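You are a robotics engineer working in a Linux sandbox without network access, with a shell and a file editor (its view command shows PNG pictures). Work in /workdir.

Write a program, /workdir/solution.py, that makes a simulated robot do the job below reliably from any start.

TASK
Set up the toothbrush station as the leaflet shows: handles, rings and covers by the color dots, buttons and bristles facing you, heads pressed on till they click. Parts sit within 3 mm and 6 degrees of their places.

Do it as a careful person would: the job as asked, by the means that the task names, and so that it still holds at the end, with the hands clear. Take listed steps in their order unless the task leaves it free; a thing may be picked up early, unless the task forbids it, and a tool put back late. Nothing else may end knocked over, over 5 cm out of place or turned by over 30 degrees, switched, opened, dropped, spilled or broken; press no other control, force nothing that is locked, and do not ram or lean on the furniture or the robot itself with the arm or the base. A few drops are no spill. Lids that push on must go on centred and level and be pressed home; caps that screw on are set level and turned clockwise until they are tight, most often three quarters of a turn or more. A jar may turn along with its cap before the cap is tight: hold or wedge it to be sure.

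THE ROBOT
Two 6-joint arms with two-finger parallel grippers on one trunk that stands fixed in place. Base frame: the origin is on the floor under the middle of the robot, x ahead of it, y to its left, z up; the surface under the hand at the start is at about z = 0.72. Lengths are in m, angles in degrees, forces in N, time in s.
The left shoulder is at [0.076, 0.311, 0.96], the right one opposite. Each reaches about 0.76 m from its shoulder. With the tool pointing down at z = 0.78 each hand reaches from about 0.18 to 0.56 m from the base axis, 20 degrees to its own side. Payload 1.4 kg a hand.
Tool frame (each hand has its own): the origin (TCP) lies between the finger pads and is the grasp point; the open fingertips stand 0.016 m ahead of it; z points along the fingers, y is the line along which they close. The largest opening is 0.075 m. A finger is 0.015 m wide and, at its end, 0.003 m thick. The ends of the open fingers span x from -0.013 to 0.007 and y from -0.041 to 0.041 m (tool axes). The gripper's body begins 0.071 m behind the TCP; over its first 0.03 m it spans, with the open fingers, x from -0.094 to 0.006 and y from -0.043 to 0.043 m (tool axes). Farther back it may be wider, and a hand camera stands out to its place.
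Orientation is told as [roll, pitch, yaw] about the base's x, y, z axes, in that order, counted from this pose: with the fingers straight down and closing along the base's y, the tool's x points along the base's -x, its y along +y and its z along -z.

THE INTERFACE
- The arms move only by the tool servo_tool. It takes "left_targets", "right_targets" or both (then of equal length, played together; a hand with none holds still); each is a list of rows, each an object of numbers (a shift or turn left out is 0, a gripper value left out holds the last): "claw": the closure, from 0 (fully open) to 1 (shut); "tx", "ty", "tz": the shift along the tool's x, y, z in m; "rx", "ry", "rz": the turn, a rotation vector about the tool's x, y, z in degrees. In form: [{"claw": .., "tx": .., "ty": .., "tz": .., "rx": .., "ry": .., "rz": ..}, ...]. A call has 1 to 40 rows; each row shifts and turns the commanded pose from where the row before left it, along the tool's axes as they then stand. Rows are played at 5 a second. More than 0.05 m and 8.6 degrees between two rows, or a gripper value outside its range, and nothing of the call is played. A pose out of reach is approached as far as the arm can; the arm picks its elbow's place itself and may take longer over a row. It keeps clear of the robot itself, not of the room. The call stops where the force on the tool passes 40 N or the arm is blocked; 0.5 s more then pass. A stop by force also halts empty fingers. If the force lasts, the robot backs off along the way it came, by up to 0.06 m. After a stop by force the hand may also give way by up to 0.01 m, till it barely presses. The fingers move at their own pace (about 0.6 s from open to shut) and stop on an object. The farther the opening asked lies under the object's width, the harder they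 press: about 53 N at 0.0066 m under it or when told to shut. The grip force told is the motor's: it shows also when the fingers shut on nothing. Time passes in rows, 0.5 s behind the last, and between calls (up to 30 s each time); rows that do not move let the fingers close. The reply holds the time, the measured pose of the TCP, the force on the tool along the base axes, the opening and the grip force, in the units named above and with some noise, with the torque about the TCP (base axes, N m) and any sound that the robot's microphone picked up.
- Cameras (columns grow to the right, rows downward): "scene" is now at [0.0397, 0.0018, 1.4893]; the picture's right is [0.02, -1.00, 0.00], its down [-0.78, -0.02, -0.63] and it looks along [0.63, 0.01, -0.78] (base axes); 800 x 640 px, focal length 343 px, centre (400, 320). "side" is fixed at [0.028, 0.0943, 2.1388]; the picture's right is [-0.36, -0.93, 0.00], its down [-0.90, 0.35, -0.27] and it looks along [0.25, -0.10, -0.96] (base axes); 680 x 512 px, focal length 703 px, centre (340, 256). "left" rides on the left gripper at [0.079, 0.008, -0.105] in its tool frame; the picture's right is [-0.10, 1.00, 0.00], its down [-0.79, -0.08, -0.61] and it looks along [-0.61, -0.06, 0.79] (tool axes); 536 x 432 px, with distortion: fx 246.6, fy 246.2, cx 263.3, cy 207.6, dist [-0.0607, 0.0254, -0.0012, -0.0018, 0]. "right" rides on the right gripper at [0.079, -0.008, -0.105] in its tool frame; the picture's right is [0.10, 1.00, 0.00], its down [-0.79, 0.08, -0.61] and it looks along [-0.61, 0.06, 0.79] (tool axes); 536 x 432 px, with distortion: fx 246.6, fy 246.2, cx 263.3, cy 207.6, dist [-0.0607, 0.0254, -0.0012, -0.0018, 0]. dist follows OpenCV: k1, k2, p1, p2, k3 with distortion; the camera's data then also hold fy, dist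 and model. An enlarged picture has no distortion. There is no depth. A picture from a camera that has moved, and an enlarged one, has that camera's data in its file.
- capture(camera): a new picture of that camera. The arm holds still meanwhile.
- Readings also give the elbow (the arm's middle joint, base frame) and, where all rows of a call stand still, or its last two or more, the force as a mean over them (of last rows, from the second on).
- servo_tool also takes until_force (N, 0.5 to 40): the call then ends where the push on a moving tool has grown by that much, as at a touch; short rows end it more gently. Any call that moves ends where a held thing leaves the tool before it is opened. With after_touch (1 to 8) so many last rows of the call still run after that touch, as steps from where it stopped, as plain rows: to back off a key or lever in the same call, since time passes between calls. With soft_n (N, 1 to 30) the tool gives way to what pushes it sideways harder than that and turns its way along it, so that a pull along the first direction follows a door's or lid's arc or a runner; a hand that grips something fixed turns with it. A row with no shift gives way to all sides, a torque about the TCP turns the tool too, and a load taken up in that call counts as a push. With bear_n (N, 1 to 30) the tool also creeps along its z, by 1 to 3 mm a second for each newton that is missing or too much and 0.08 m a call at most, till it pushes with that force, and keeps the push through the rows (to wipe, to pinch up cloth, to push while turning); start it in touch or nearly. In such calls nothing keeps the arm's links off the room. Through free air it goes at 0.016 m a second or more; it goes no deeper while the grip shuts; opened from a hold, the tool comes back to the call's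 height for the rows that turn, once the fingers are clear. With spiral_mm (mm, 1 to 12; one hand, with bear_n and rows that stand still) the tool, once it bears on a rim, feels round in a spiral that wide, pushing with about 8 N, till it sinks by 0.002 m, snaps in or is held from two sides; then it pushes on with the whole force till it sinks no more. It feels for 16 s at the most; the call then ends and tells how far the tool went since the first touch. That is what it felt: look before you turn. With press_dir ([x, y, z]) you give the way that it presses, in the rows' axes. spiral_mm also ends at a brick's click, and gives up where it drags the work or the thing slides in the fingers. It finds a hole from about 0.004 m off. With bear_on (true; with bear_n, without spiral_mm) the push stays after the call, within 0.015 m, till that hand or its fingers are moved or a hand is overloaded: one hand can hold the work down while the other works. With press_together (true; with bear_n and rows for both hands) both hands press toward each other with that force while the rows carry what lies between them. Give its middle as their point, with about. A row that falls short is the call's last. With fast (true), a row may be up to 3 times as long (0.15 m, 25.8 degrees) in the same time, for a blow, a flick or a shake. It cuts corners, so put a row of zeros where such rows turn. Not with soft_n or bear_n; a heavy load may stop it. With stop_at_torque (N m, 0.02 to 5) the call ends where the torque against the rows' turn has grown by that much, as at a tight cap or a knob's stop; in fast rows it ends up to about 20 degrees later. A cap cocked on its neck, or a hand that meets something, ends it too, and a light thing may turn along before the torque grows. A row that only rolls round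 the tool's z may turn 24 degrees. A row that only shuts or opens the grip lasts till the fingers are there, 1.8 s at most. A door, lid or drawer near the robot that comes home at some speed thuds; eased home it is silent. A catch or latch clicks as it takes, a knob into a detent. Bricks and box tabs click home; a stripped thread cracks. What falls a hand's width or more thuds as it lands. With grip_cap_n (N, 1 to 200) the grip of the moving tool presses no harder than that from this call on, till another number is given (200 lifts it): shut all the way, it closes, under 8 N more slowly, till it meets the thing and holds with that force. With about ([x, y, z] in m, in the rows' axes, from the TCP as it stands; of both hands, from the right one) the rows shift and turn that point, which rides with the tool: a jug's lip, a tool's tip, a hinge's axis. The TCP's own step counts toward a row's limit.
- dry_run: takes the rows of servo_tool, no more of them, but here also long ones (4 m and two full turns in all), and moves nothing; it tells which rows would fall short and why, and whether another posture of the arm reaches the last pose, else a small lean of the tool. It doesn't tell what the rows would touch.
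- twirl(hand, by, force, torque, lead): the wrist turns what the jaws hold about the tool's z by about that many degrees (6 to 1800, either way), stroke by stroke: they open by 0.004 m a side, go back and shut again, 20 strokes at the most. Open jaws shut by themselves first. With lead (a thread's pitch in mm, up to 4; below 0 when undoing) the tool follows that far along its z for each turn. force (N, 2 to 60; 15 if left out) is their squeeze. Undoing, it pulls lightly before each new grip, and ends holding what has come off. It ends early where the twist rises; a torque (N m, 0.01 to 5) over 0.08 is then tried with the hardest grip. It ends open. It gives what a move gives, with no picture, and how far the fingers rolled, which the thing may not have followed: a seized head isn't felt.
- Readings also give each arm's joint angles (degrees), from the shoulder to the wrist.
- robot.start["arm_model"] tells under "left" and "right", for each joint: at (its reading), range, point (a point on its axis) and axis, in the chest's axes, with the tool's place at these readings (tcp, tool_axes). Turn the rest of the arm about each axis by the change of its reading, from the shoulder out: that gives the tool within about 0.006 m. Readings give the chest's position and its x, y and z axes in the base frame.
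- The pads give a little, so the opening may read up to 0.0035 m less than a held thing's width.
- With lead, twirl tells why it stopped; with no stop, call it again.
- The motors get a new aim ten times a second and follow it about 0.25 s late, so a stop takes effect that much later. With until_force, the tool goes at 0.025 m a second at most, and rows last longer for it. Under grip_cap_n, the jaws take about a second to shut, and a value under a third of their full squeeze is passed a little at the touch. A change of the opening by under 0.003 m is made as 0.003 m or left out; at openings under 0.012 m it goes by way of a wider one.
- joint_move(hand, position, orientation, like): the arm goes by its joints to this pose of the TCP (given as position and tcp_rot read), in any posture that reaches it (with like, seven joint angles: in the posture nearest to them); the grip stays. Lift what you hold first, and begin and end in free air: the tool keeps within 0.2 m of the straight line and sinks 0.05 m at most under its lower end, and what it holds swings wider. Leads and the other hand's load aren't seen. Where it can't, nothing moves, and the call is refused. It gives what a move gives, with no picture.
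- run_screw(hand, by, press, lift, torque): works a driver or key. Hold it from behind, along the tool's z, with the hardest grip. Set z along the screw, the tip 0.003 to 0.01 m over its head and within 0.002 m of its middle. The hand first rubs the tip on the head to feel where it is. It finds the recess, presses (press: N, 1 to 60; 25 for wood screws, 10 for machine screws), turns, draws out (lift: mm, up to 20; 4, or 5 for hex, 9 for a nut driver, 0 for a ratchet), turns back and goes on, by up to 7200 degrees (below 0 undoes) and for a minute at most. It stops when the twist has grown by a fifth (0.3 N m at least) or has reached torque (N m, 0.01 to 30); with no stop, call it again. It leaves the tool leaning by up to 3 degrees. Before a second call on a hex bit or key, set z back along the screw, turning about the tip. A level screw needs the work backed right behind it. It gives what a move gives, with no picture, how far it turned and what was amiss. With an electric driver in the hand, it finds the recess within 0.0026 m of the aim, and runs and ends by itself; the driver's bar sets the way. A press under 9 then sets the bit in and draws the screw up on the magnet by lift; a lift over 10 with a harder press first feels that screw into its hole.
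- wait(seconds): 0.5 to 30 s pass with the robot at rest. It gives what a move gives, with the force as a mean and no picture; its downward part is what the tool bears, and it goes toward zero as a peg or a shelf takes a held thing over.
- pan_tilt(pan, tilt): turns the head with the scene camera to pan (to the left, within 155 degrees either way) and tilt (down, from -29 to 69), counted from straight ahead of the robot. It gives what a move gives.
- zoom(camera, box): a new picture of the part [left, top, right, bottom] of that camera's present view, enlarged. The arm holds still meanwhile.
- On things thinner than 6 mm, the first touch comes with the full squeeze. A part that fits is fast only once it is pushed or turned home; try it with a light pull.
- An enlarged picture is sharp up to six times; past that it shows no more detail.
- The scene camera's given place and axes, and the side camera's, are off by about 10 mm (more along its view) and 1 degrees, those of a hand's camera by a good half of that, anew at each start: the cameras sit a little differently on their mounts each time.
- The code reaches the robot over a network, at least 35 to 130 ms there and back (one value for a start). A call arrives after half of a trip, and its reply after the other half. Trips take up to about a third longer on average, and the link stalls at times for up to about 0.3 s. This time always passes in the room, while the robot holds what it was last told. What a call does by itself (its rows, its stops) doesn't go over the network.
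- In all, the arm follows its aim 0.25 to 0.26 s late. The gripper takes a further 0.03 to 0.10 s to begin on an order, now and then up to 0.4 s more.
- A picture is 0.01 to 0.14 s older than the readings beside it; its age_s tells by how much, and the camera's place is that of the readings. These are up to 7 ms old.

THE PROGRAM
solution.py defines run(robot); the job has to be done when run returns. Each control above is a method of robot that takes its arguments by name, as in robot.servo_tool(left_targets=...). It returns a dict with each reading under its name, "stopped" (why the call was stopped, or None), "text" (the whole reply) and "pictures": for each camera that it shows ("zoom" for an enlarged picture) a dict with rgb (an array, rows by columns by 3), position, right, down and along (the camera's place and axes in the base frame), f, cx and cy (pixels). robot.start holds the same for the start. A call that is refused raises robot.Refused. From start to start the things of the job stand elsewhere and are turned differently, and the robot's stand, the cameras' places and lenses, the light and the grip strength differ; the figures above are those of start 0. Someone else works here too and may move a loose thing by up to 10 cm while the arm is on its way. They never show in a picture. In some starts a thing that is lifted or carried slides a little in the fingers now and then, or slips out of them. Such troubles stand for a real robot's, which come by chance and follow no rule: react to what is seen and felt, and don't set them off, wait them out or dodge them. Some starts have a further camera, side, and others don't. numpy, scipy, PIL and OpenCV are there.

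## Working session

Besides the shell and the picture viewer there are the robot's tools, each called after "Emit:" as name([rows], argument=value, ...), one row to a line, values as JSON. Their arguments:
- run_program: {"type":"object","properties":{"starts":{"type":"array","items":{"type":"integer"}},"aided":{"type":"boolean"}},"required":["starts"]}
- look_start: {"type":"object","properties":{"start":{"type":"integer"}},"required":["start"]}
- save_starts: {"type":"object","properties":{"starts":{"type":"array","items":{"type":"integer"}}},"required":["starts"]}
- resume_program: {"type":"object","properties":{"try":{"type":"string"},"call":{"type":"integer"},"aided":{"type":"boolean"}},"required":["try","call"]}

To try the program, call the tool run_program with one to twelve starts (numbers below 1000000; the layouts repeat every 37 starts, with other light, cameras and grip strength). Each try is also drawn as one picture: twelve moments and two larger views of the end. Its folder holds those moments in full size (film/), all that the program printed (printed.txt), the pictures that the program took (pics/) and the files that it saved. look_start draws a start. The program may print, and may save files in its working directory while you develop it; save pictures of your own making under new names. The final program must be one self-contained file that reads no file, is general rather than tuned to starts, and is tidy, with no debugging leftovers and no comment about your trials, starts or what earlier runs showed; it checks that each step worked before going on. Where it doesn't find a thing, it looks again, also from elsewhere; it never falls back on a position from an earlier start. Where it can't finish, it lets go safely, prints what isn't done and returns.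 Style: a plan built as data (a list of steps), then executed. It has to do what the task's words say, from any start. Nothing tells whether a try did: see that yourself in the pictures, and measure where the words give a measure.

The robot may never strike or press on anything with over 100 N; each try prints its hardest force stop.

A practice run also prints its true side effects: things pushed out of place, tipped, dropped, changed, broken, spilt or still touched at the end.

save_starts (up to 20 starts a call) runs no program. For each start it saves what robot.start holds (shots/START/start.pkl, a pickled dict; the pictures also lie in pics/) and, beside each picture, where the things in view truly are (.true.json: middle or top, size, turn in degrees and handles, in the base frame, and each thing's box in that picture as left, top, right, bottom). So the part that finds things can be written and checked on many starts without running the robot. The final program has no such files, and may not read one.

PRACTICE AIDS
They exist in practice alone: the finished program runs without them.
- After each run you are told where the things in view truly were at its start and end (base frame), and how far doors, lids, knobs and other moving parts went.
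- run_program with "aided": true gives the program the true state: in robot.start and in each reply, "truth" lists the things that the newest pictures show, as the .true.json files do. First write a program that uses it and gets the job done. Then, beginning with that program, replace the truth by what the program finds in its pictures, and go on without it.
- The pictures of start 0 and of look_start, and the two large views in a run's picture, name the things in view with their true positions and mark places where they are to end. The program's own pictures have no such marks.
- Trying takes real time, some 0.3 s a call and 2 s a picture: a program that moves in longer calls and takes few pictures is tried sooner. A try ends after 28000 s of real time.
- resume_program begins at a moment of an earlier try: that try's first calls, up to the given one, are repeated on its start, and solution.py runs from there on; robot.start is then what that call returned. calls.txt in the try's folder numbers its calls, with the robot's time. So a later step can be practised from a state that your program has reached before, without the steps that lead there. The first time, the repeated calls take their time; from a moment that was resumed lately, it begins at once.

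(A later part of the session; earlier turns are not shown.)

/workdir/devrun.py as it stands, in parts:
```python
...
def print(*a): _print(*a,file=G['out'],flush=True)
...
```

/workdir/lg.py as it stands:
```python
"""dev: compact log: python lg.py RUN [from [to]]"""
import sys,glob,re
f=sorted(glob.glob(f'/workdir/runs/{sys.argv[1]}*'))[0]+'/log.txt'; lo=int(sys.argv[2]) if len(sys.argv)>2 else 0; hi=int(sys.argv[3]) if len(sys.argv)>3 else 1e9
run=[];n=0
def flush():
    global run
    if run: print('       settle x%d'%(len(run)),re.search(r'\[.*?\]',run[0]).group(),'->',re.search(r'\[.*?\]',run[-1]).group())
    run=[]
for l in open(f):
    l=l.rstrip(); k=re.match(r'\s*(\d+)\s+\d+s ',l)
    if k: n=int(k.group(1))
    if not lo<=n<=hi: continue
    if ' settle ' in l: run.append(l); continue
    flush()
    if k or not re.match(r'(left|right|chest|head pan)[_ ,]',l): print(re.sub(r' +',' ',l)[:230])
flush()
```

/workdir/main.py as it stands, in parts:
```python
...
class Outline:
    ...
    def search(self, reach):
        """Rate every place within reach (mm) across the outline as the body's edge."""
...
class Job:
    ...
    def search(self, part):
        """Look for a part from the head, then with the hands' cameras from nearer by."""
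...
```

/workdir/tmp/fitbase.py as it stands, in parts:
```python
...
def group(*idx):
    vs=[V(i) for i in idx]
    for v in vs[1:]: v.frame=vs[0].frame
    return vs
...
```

```bash
cd /workdir && python lg.py 035_start83 670 701 | cut -c1-215 | grep -v -E "odd|settle" | sed -E 's/ +/ /g' | head -24; python -W ignore lk.py 035_start83 6 300 693 697 709
```

```text
 670 880s look st 1.00/326 green head 0.66/107 green handle 0.22/179 green ring 0.10/86 | tool [-0.0 0.1 0.0 -0.0 -0.0 0.0] green head [-0.0 0.0 0.0 0.0 0.1 -0.0] green handle [0.0 -0.0 0.0 0.2 0.0 -0.0]
 670 880s look st 0.99/354 green head 0.75/106 green handle 0.29/176 green ring 0.19/78 | tool [-1.7 1.3 5.6 0.2 0.1 -0.0] green head [-0.0 0.0 -0.0 0.1 0.9 -0.2] green handle [0.0 0.9 1.1 0.3 2.4 0.2]
 673 882s look st 0.99/325 green head 0.67/110 green handle 0.23/183 green ring 0.09/86 | tool [-0.3 0.6 0.0 -0.1 -0.0 -0.0] green head [0.1 -0.0 -0.0 0.0 -0.1 0.0] green handle [0.0 -0.1 0.0 0.3 0.0 -0.0]
 673 882s look st 0.99/340 green head 0.84/108 green handle 0.36/177 green ring 0.19/71 | tool [-1.5 1.3 4.4 -0.0 0.0 -0.1] green head [0.4 -0.0 -0.4 0.2 0.5 0.1] green handle [0.1 -0.0 1.3 -0.3 3.0 0.4]
 681 890s look st 0.98/297 green head 0.84/115 green handle 0.18/175 green ring 0.12/83 | tool [0.6 -0.1 0.5 -0.1 0.1 0.1] green head [-0.1 0.0 0.0 -0.0 0.5 -0.2] green handle [-0.1 0.0 0.1 0.2 0.0 -0.2]
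 681 890s lined up green head [-0.0 -0.4 0.0 -1.0 -3.2 0.2]
 686 896s look st 1.00/231 green head 0.69/158 green handle 0.27/166 green ring 0.14/82 | tool [0.3 0.6 1.4 -0.1 0.1 -0.0] green head [-0.3 0.0 0.3 -0.1 0.1 0.1] green handle [-0.1 -0.0 0.8 0.6 -0.2 0.1]
 686 896s lowered green head [-0.2 0.0 -2.0 -0.9 -2.7 0.3]
 691 901s look st 0.99/231 green head 0.67/148 green handle 0.24/168 green ring 0.09/76 | tool [0.6 -1.0 0.3 0.2 0.1 0.0] green head [-0.1 -0.0 0.1 -0.0 -0.1 -0.0] green handle [0.0 -0.0 0.1 0.3 0.2 -0.0]
 691 901s look st 0.99/239 green head 0.73/147 green handle 0.36/159 green ring 0.40/69 | tool [-2.4 -1.2 4.4 0.0 -0.3 -0.0] green head [0.3 -0.0 -0.3 0.0 0.8 0.4] green handle [-1.0 0.2 3.0 0.5 2.2 -1.3]
 691 901s lowered green head [-0.8 -0.9 -2.4 -1.1 -2.7 0.2]
 692 904s seated green head [-0.1 0.8 8.1 -2.0 -2.9 0.1] [4.0, -2.0, 5.3]
 695 908s look st 0.98/117 green head 0.70/156 green handle 0.12/79 green ring 0.23/82 | tool [4.1 -0.1 1.9 -0.2 0.9 0.3] green head [-0.1 0.0 0.2 -0.0 -1.2 -0.1] green handle [-0.0 0.0 0.1 0.2 0.2 0.4]
 695 908s aim green head 1.5 [-0.9 0.4 0.0 0.0 0.0 0.0] [-7.0 0.1 7.1]
 701 918s look st 0.89/315 green head 0.70/107 green handle 0.15/198 green ring 0.08/88 | tool [-0.0 -0.6 -0.0 0.1 -0.0 -0.0] green head [0.0 -0.0 0.0 -0.0 -0.1 -0.1] green handle [0.0 -0.0 0.0 0.6 0.4 0.0]
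691 the green head share 0.67 [-0.1 -0.   0.1  0.  -0.1 -0. ]
695 the green head share 0.67 [-0.2  0.   0.3  0.  -1.3  0.2]
709 the green head share 0.82 [ 0.3 -0.  -0.3  0.1  0.4  0. ]
```

View /workdir/tmp/a.png

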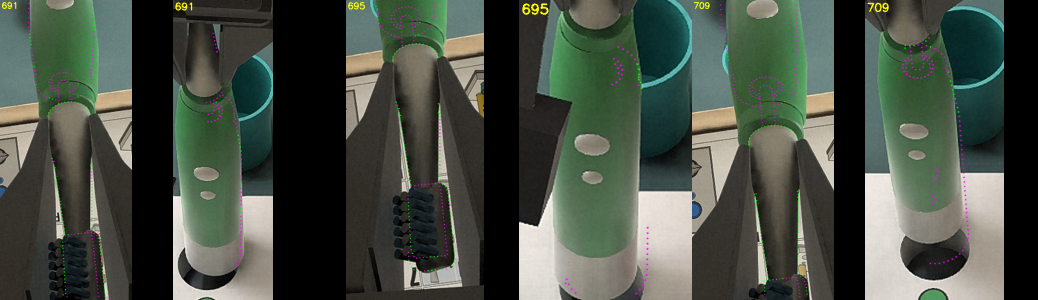

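```bash
cd /workdir && python lg.py 035_start83 625 670 | cut -c1-235 | grep -v -E "odd" | sed -E 's/ +/ /g' | head -40; echo; python lg.py 035_start83 838 925 | cut -c1-200 | grep -E "EVENT|lined|lowered|seated|press|placed|GRASP|aim" | grep -v odd | sed -E 's/ +/ /g' | head -20
```

```text
 settle x1 [-0.4 -0.1 -0.1 0.3 0.1 0.1] -> [-0.4 -0.1 -0.1 0.3 0.1 0.1]
 627 842s look green head 0.70/199 | tool [0.7 -0.4 0.5 0.0 0.1 0.1] green head [-0.0 0.3 0.2 -0.0 0.0 0.2]
 settle x2 [0.5 -1.2 0.2 0.1 0.1 0.1] -> [-0.0 -0.0 0.3 -0.0 -0.0 0.1]
 630 846s gripped green head 13.2 45.3
 632 848s look green head 0.75/157 | tool [0.0 0.0 0.0 0.0 0.0 0.0] green head [-1.0 0.1 0.7 -0.5 0.2 3.6]
 632 848s put green head 1.4 home [30.2 30.8 106.5] 0.0
 632 848s travel left 28 12.8
 636 851s look st 1.00/337 green head 0.70/168 green handle 0.13/234 green ring 0.08/105 | tool [-0.2 -0.3 0.0 0.1 -0.0 -0.1] green head [-0.0 0.0 0.2 -0.0 -1.7 -0.6] green handle [-0.0 0.0 0.0 -0.1 -0.0 0.0]
 settle x1 [-0.7 0.1 -0.5 0.1 -0.5 -0.1] -> [-0.7 0.1 -0.5 0.1 -0.5 -0.1]
 636 851s aim green head 0 [0.0 0.0 0.0 0.0 0.0 0.0] [-7.5 0.5 6.5]
 settle x2 [-1.9 0.3 -0.0 -0.0 0.1 -0.1] -> [-0.5 0.6 -0.0 -0.0 -0.0 0.0]
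 641 855s look st 1.00/323 green head 0.83/106 green handle 0.15/227 green ring 0.10/99 | tool [0.3 -0.5 0.2 0.0 0.0 0.1] green head [0.1 -0.1 -0.1 -0.0 0.2 0.1] green handle [0.0 -0.0 0.0 0.3 0.0 -0.0]
 settle x6 [-0.8 1.1 -0.1 -0.2 0.1 0.0] -> [1.4 -0.9 -0.1 -0.3 -0.1 0.1]
 649 863s look st 0.99/326 green head 0.82/107 green handle 0.16/222 green ring 0.13/99 | tool [-0.1 -0.4 -0.3 0.1 -0.0 0.0] green head [-0.0 0.0 0.0 0.0 -0.1 -0.0] green handle [0.0 -0.0 -0.0 0.3 0.2 0.0]
 settle x2 [-2.8 2.1 -0.1 -0.3 -0.0 -0.0] -> [0.1 0.7 -0.0 -0.4 -0.2 0.1]
 652 865s look st 1.00/326 green head 0.86/104 green handle 0.22/226 green ring 0.10/100 | tool [0.2 0.3 0.2 -0.1 0.1 0.0] green head [0.0 -0.0 -0.0 -0.0 -0.1 -0.0] green handle [-0.0 -0.0 0.0 0.3 0.0 -0.0]
 settle x3 [-0.3 2.7 -0.1 -0.5 -0.2 0.1] -> [-0.8 0.4 -0.0 -0.7 -0.2 0.2]
 656 868s look st 1.00/320 green head 0.84/104 green handle 0.24/212 green ring 0.08/99 | tool [0.1 0.3 0.2 -0.1 0.0 0.0] green head [-0.0 0.0 0.0 -0.0 -0.1 -0.0] green handle [-0.0 -0.0 0.0 0.2 -0.0 -0.0]
 settle x6 [-0.6 1.9 -0.1 -0.8 -0.2 0.2] -> [-0.6 0.5 -0.1 -0.9 -0.2 0.4]
 663 874s look st 0.99/316 green head 0.81/104 green handle 0.22/211 green ring 0.10/99 | tool [-0.3 0.2 0.4 -0.1 -0.1 -0.0] green head [0.1 -0.0 -0.0 -0.0 0.0 0.0] green handle [-0.0 -0.1 0.0 0.6 0.1 0.0]
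 663 874s aim green head 0 [0.0 0.0 0.0 0.0 0.0 0.0] [-7.5 0.7 6.6]
 settle x1 [-0.1 0.6 -0.4 -0.1 0.1 0.1] -> [-0.1 0.6 -0.4 -0.1 0.1 0.1]
 667 879s look st 1.00/326 green head 0.68/112 green handle 0.18/181 green ring 0.14/86 | tool [-0.3 -0.3 -0.1 0.1 -0.1 -0.1] green head [0.0 0.0 -0.0 0.0 -0.0 0.0] green handle [0.0 -0.0 -0.0 0.3 0.1 -0.0]
 settle x2 [-0.1 1.3 -0.3 -0.3 0.0 0.2] -> [-0.1 0.6 -0.3 -0.4 0.0 0.6]
 670 880s look st 1.00/326 green head 0.66/107 green handle 0.22/179 green ring 0.10/86 | tool [-0.0 0.1 0.0 -0.0 -0.0 0.0] green head [-0.0 0.0 0.0 0.0 0.1 -0.0] green handle [0.0 -0.0 0.0 0.2 0.0 -0.0]
 670 880s look st 0.99/354 green head 0.75/106 green handle 0.29/176 green ring 0.19/78 | tool [-1.7 1.3 5.6 0.2 0.1 -0.0] green head [-0.0 0.0 -0.0 0.1 0.9 -0.2] green handle [0.0 0.9 1.1 0.3 2.4 0.2]
 settle x1 [-0.3 1.8 -0.3 -0.5 0.0 0.6] -> [-0.3 1.8 -0.3 -0.5 0.0 0.6]

 855 1138s GRASP pink head right cost 3.7 pitch 20 side -0 z 22 open 28 cpu 99
 872 1165s aim pink head 0 [0.0 0.0 0.0 0.0 0.0 0.0] [-7.6 -0.7 6.4]
 898 1187s lined up pink head [0.1 0.1 2.6 -0.0 -0.6 -0.5]
 901 1189s lowered pink head [-0.8 -0.4 -3.4 -0.4 0.2 -0.7]
 902 1191s seated pink head [3.7 3.8 5.9 0.4 -0.8 -0.4] [1.8, 1.8, 1.9]
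 903 1193s press 3 [2.8, 1.9, 8.5] [29.9 -31.5 111.1]
 904 1194s press 7 [3.2, 2.5, 12.7] [28.9 -31.7 109.6]
 905 1195s press 10 [1.7, 1.7, 14.7] [28.3 -31.6 108.3]
 906 1196s press 13 [0.1, 0.3, 14.9] [26.3 -32.9 104.8]
 907 1198s press 16 [1.7, 1.2, 19.8] [25.9 -33.2 103.1]
 908 1199s press 19 [1.2, 0.6, 20.7] [23.9 -34.2 101.0]
 909 1200s press 22 [-0.4, -2.1, 24.1] [23.7 -34.4 100.1]
 910 1201s press 26 [0.7, 2.1, 27.1] [22.7 -35.2 95.5]
 911 1202s press 30 [-0.4, -0.6, 31.0] [21.9 -35.1 94.7]
 912 1204s press 34 [3.1, 1.7, 35.9] [21.5 -35.8 93.7]
 919 1212s placed pink head [-0.4 -0.4 0.2 0.5 0.3 -1.0]
 921 1212s GRASP pink head left cost 4.0 pitch 20 side -15 z 22 open 28 cpu 102
```

```bash
cd /workdir && awk '$1<640' runs/035_start83/log.txt | grep -E "GRASP|placed|review|green (handle|ring) .*(lined|lower|seated)|(lined up|lowered|seated|aim) green" | sed -E 's/ +/ /g' | cut -c1-110 | tail -42; python -W ignore lk.py 035_start83 4 420 636 636r
```

```text
 85 125s seated green handle [0.3 -0.2 1.2 0.9 0.9 -0.3] [-1.1, 0.1, 0.6]
 91 132s placed green handle [0.9 -0.3 0.0 -0.0 -0.2 -0.3]
 93 132s GRASP yellow handle right cost 6.7 pitch 70 side -0 z 61 open 40 cpu 21
 130 189s placed yellow handle [0.3 0.4 -0.1 0.0 -0.1 0.8]
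 132 189s GRASP pink handle left cost 11.1 pitch 70 side -0 z 53 open 40 cpu 24
 157 230s GRASP pink handle left cost 142.3 pitch 110 side 150 z 54 open 40 BLOCKED by the floss cpu 30
 157 230s GRASP floss left cost 19.4 pitch 20 side -90 z 48 open 30 cpu 31
 170 242s GRASP pink handle left cost 75.2 pitch 100 side 165 z 47 open 40 BLOCKED by the floss cpu 34
 170 242s GRASP floss left cost 19.2 pitch 30 side -90 z 47 open 30 cpu 35
 201 287s GRASP pink handle left cost 36.6 pitch 110 side 180 z 62 open 40 cpu 38
 231 331s GRASP pink handle left cost 27.3 pitch 70 side 180 z 69 open 40 cpu 42
 260 376s GRASP pink handle left cost 5.7 pitch 30 side -90 z 111 open 41 cpu 46
 294 425s placed pink handle [0.2 -0.3 0.1 0.0 0.0 0.4]
 296 425s GRASP blue handle right cost 14.5 pitch 75 side 15 z 68 open 40 cpu 49
 335 480s placed blue handle [1.0 -0.1 0.1 0.1 -0.6 0.3]
 338 489s review green handle 84.7 [0.3 -0.3 0.1 -0.0 0.1 0.6]
 339 489s review yellow handle 90.9 [0.3 0.2 0.1 -0.0 -0.1 0.5]
 340 489s review pink handle 81.8 [0.1 -0.3 0.0 0.0 0.1 -0.9]
 341 489s review blue handle 83.1 [0.4 -0.1 0.1 0.1 -0.3 0.3]
 343 489s GRASP yellow ring left cost 3.5 pitch 30 side -135 z 14 open 34 cpu 52
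 377 531s placed yellow ring [-0.2 -0.7 -1.0 -0.0 -0.0 61.0]
 379 531s GRASP green ring right cost 4.2 pitch 30 side 60 z 14 open 34 cpu 54
 401 564s aim green ring 0 [0.0 0.0 0.0 0.0 0.0 0.0] [-3.6 -8.0 4.8]
 406 570s lined up green ring [-0.1 -0.0 1.2 -0.6 0.1 0.1]
 409 572s lowered green ring [-0.4 -0.3 -2.6 -1.0 0.4 0.2] 1.8
 415 577s placed green ring [-0.3 -0.1 -0.4 -0.2 -0.2 15.6]
 417 577s GRASP blue ring left cost 2.9 pitch 20 side -15 z 15 open 34 cpu 57
 449 620s placed blue ring [0.5 -0.6 -1.1 -0.3 -0.0 -15.0]
 451 620s GRASP pink ring right cost 3.6 pitch 30 side 15 z 14 open 34 cpu 59
 484 662s placed pink ring [0.2 0.3 -0.7 0.0 -0.1 0.4]
 486 662s GRASP blue head left cost 3.5 pitch 20 side -15 z 22 open 28 cpu 61
 525 715s placed blue head [-0.3 0.1 -0.4 -0.0 0.8 1.5]
 527 715s GRASP yellow head right cost 3.4 pitch 20 side 15 z 22 open 28 cpu 63
 570 771s placed yellow head [-0.2 -0.0 -0.4 0.4 0.6 -3.0]
 572 771s GRASP green head left cost 3.6 pitch 20 side -0 z 22 open 28 cpu 66
 591 802s aim green head 0 [0.0 0.0 0.0 0.0 0.0 0.0] [-7.4 1.4 6.6]
 596 807s lined up green head [0.6 -0.4 3.8 -0.1 0.2 -0.5]
 599 809s lowered green head [-0.4 0.2 -3.5 0.3 0.8 -0.3]
 600 811s seated green head [2.6 -1.4 5.7 -0.2 0.0 -0.2] [0.9, -1.4, 1.9]
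 617 832s placed green head [-0.1 0.1 -0.9 -0.1 0.5 -0.8]
 619 832s GRASP green head left cost 4.7 pitch 20 side -0 z 22 open 28 cpu 69
 636 851s aim green head 0 [0.0 0.0 0.0 0.0 0.0 0.0] [-7.5 0.5 6.5]
636 the green head share 0.70 [-0.1  0.1  0.3 -0.  -1.9 -0.7]
636 the green head share 0.70 [-0.1  0.1  0.3 -0.  -1.9 -0.7]
```

View /workdir/tmp/a.png

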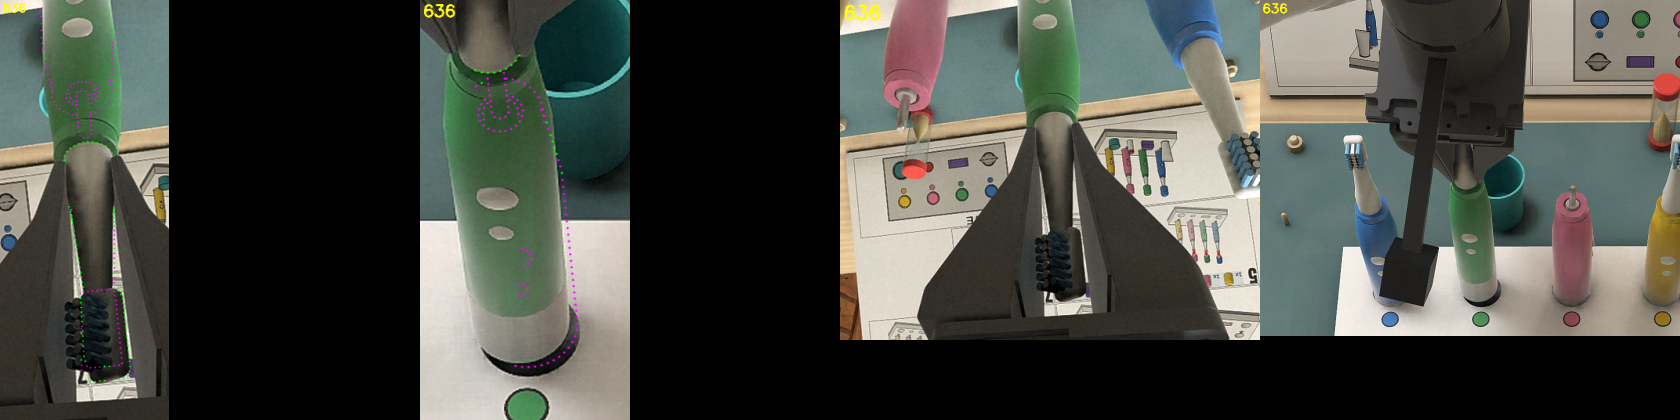

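```bash
cd /workdir && python lg.py 035_start83 596 620 | cut -c1-200 | grep -v -E "odd|settle" | sed -E 's/ +/ /g'; echo; python lg.py 035_start83 510 570 | grep -E "seated|press|EVENT" | sed -E 's/ +/ /g'| cut -c1-100; python - <<'E'
import glob,re,collections,numpy as np
rows=[]
for d in sorted(glob.glob('runs/02[4-9]*/log.txt')+glob.glob('runs/03*/log.txt')):
    cur=None
    for l in open(d):
        k=re.search(r'seated (\w+) head \[(.*?)\]',l)
        if k: cur=dict(d=d[5:-8],n=l.split()[0],s=np.array(k.group(2).split(),float),p=[],snap=False); rows.append(cur)
        k=re.search(r' press (\d+) \[(.*?)\] \[(.*?)\](.*)',l)
        if k and cur: cur['p'].append(int(k.group(1))); cur['snap']|='snap' in k.group(4)
        if 'heard: snap' in l and cur: cur['snap']=True
        if 'placed' in l: cur=None
print(len(rows),collections.Counter((r['p'][-1] if r['p'] else 0,r['snap']) for r in rows))
for r in rows:
    if not r['snap'] or r['p'] and r['p'][-1]>=30 or np.hypot(*r['s'][:2])>2.8: print(r['d'],r['n'],r['s'][:3],r['p'][-1:],r['snap'])
E
```

```text
 596 807s look st 0.99/335 green head 0.72/128 green handle 0.80/317 green ring 0.78/112 | tool [-0.1 0.4 0.1 0.0 0.0 -0.1] green head [-0.0 0.0 -0.0 0.0 -0.0 -0.1] green handle [0.1 -0.0 0.0 -0.0 -0.
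 596 807s lined up green head [0.6 -0.4 3.8 -0.1 0.2 -0.5]
 599 809s look st 0.98/345 green head 0.71/180 green handle 0.83/290 green ring 0.79/100 | tool [-0.0 0.0 -0.2 0.0 0.0 0.0] green head [-0.0 0.0 0.0 -0.0 -0.2 0.3] green handle [0.1 0.0 -0.1 -0.0 0.0 
 599 809s lowered green head [-0.4 0.2 -3.5 0.3 0.8 -0.3]
 600 811s seated green head [2.6 -1.4 5.7 -0.2 0.0 -0.2] [0.9, -1.4, 1.9]
 601 812s press 3 [3.0, -2.0, 8.0] [30.1 30.7 111.6]
 602 814s press 7 [2.4, -2.0, 12.4] [29.5 31.1 110.0]
 603 815s press 10 [-0.3, 0.2, 12.2] [28.3 31.3 109.0]
 604 816s press 13 [0.5, -0.1, 15.0] [25.8 32.9 104.7]
 605 817s press 16 [1.8, -0.8, 19.2] [25.9 32.3 103.9]
 606 818s press 19 [2.0, -1.1, 20.6] [23.9 33.5 101.8]
 607 820s press 22 [1.0, -0.7, 23.3] [24.1 34.6 100.9]
 608 821s press 26 [1.6, -0.1, 27.2] [22.4 34.1 96.7]
 609 822s press 30 [2.7, -1.0, 31.8] [22.1 34.4 96.1]
 610 824s press 34 [3.5, -1.6, 34.5] [21.6 34.5 95.5]
 617 832s look st 0.99/228 green head 0.75/259 green handle 0.78/222 green ring 0.78/38 | tool [0.4 -0.6 0.0 -0.0 0.0 0.2] green head [-0.1 0.1 -0.9 -0.1 0.5 -0.9] green handle [0.1 -0.0 -0.0 0.1 0.1 
 617 832s placed green head [-0.1 0.1 -0.9 -0.1 0.5 -0.8]
 619 832s GRASP green head left cost 4.7 pitch 20 side -0 z 22 open 28 cpu 69
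 620 834s travel left 28 14.1

 514 702s seated blue head [4.3 -2.0 5.7 -0.3 1.0 0.6] [1.1, -0.9, 2.4]
 515 704s press 3 [3.5, -2.1, 8.7] [29.1 91.9 110.8]
 516 705s press 7 [1.6, -1.0, 12.0] [28.5 91.9 109.4]
 517 706s press 10 [3.5, -2.0, 14.8] [27.6 92.3 108.6]
 518 707s EVENT heard: snap stopped: None widths 0.0126 0.0292
 518 707s press 13 [1.8, 0.5, 13.9] [24.3 93.8 104.5] snap
 559 757s seated yellow head [4.5 2.8 4.8 0.4 0.5 -0.4] [0.1, -0.2, 1.0]
 560 759s press 3 [3.5, 2.1, 9.0] [29.1 -92.5 110.5]
 561 760s press 7 [3.3, 0.7, 13.3] [28.8 -92.4 108.9]
 562 761s press 10 [2.5, 0.4, 14.2] [27.9 -92.7 107.9]
 563 762s EVENT heard: snap stopped: None widths 0.0236 0.0126
 563 762s press 13 [2.4, 0.0, 14.8] [24.5 -94.7 103.8] snap
170 Counter({(13, True): 96, (16, True): 58, (10, True): 6, (0, False): 4, (34, False): 4, (26, True): 1, (30, False): 1})
024_start12 472 [3.1 2.6 4.9] [13] True
024_start12 553 [ 3.8 -2.6  4.8] [13] True
024_start13 618 [ 4.1 -3.7  4.1] [13] True
024_start13 659 [3.6 2.1 5.3] [13] True
024_start14 599 [3.3 3.6 5.5] [13] True
024_start14 684 [ 5.5 -2.8  6.5] [16] True
024_start5 616 [2.7 2.6 5. ] [16] True
024_start8 480 [2.5 1.5 3. ] [16] True
024_start8 598 [3.2 1.6 5.3] [16] True
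026_start15 550 [4.1 3.8 5.4] [13] True
026_start16 591 [ 2.4 -2.2  5.6] [16] True
026_start16 646 [3.2 1.4 5.1] [16] True
026_start16 729 [2.9 1.1 5.2] [13] True
026_start17 443 [ 2.5 -2.3  4.9] [13] True
026_start17 484 [2.7 1.9 6.5] [16] True
026_start18 480 [ 2.8 -1.4  5.8] [16] True
026_start18 527 [3.5 3.2 5.9] [13] True
026_start18 754 [ 1.7 -2.9  6. ] [10] True
026_start19 472 [ 2.6 -1.8  6. ] [16] True
026_start19 573 [ 2.5 -1.9  4.9] [13] True
026_start50 471 [ 4.5 -2.9  6.4] [13] True
026_start50 518 [2.9 1.1 5.1] [13] True
026_start50 570 [ 2.6 -3.4  6.6] [13] True
026_start50 615 [2.9 2.  5.4] [13] True
027_start20 479 [2.8 3.  4.6] [13] True
027_start20 564 [ 3.4 -3.   5.8] [16] True
027_start21 418 [ 3.7 -2.9  6.2] [13] True
027_start22 410 [ 2.9 -1.8  5.6] [16] True
027_start22 459 [4.1 2.6 6.6] [16] True
027_start22 521 [ 4.5 -4.2  4.8] [13] True
027_start23 399 [ 3.3 -1.9  4.9] [13] True
027_start23 532 [2.9 0.9 2. ] [10] True
027_start25 530 [ 3.2 -1.5  5. ] [16] True
028_start24 453 [2.7 2.  5.3] [13] True
028_start24 577 [5.  4.2 4.9] [13] True
028_start41 500 [ 2.5 -1.5  5.7] [16] True
028_start44 505 [ 2.7 -2.9  5.5] [16] True
028_start44 548 [ 5.8 -5.4  4.4] [13] True
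028_start55 473 [2.8 0.6 5.4] [13] True
028_start55 523 [ 3.6 -3.   4.5] [13] True
028_start55 567 [2.4 2.3 5.2] [13] True
028_start60 404 [ 3.2 -1.8  6.4] [10] True
028_start60 445 [4.6 2.  5.4] [13] True
028_start60 539 [2.3 2.  5.8] [13] True
028_start62 478 [ 2.5 -1.4  5.3] [13] True
032_start102 687 [ 3.  -2.8  6.6] [10] True
032_start102 727 [5.4 2.2 5.6] [13] True
032_start102 769 [3.2 1.8 5. ] [16] True
032_start102 847 [ 4.7 -3.1  5.3] [16] True
032_start139 615 [4.5 1.3 5.5] [13] True
032_start139 656 [ 4.6 -2.9  5.4] [13] True
032_start139 715 [ 3.8 -2.5  6.9] [13] True
032_start139 756 [2.6 1.4 4.4] [13] True
032_start14 449 [2.2 2.9 6.7] [13] True
032_start14 571 [ 4.4 -2.5  5.7] [16] True
032_start28 497 [ 5.6 -3.8  5.9] [13] True
032_start28 541 [3.  0.6 5.1] [16] True
032_start28 602 [ 2.2 -2.7  6. ] [13] True
032_start28 646 [3.1 1.4 5.1] [13] True
032_start88 497 [3.  2.8 6. ] [13] True
032_start88 591 [ 3.5 -2.4  5.8] [13] True
032_start92 477 [3.8 2.2 5.1] [13] True
032_start92 520 [ 3.2 -2.8  3.2] [13] True
033_start74 531 [ 2.5 -1.5  5.7] [13] True
033_start74 657 [ 8.5 -6.5  9. ] [] False
033_start74 673 [ 3.6 -4.   5.4] [16] True
033_start76 392 [ 4.7 -4.   5.7] [13] True
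033_start76 432 [5.  2.6 5.9] [16] True
033_start76 585 [0.9 1.2 1.3] [34] False
033_start78 588 [ 2.5 -1.8  4.6] [16] True
033_start80 704 [1.7 2.6 6.9] [] False
033_start80 749 [2.  2.4 5.6] [13] True
033_start83 480 [ 2.8 -0.8  5. ] [13] True
033_start83 523 [2.8 2.3 5.2] [13] True
033_start83 566 [ 3.2 -1.4  4.4] [16] True
033_start83 622 [2.8 2.2 5. ] [16] True
033_start86 537 [1.9 2.4 5. ] [13] True
033_start86 643 [ 4.6 -3.7  6.6] [26] True
035_start123 625 [2.3 2.6 5. ] [16] True
035_start123 844 [ 3.2 -3.6  6.5] [] False
035_start76 409 [ 4.  -2.5  5.8] [16] True
035_start76 453 [4.5 2.8 6.4] [16] True
035_start83 514 [ 4.3 -2.   5.7] [13] True
035_start83 559 [4.5 2.8 4.8] [13] True
035_start83 600 [ 2.6 -1.4  5.7] [34] False
035_start83 692 [-0.1  0.8  8.1] [] False
035_start83 713 [-0.1 -0.1  1.4] [30] False
035_start83 757 [-3.1  1.5  1. ] [34] False
035_start83 902 [3.7 3.8 5.9] [34] False
035_start94 630 [ 2.5 -2.5  6.4] [16] True
035_start98 514 [2.9 1.8 4.8] [13] True
035_start98 605 [4.1 3.1 5.6] [10] True
```

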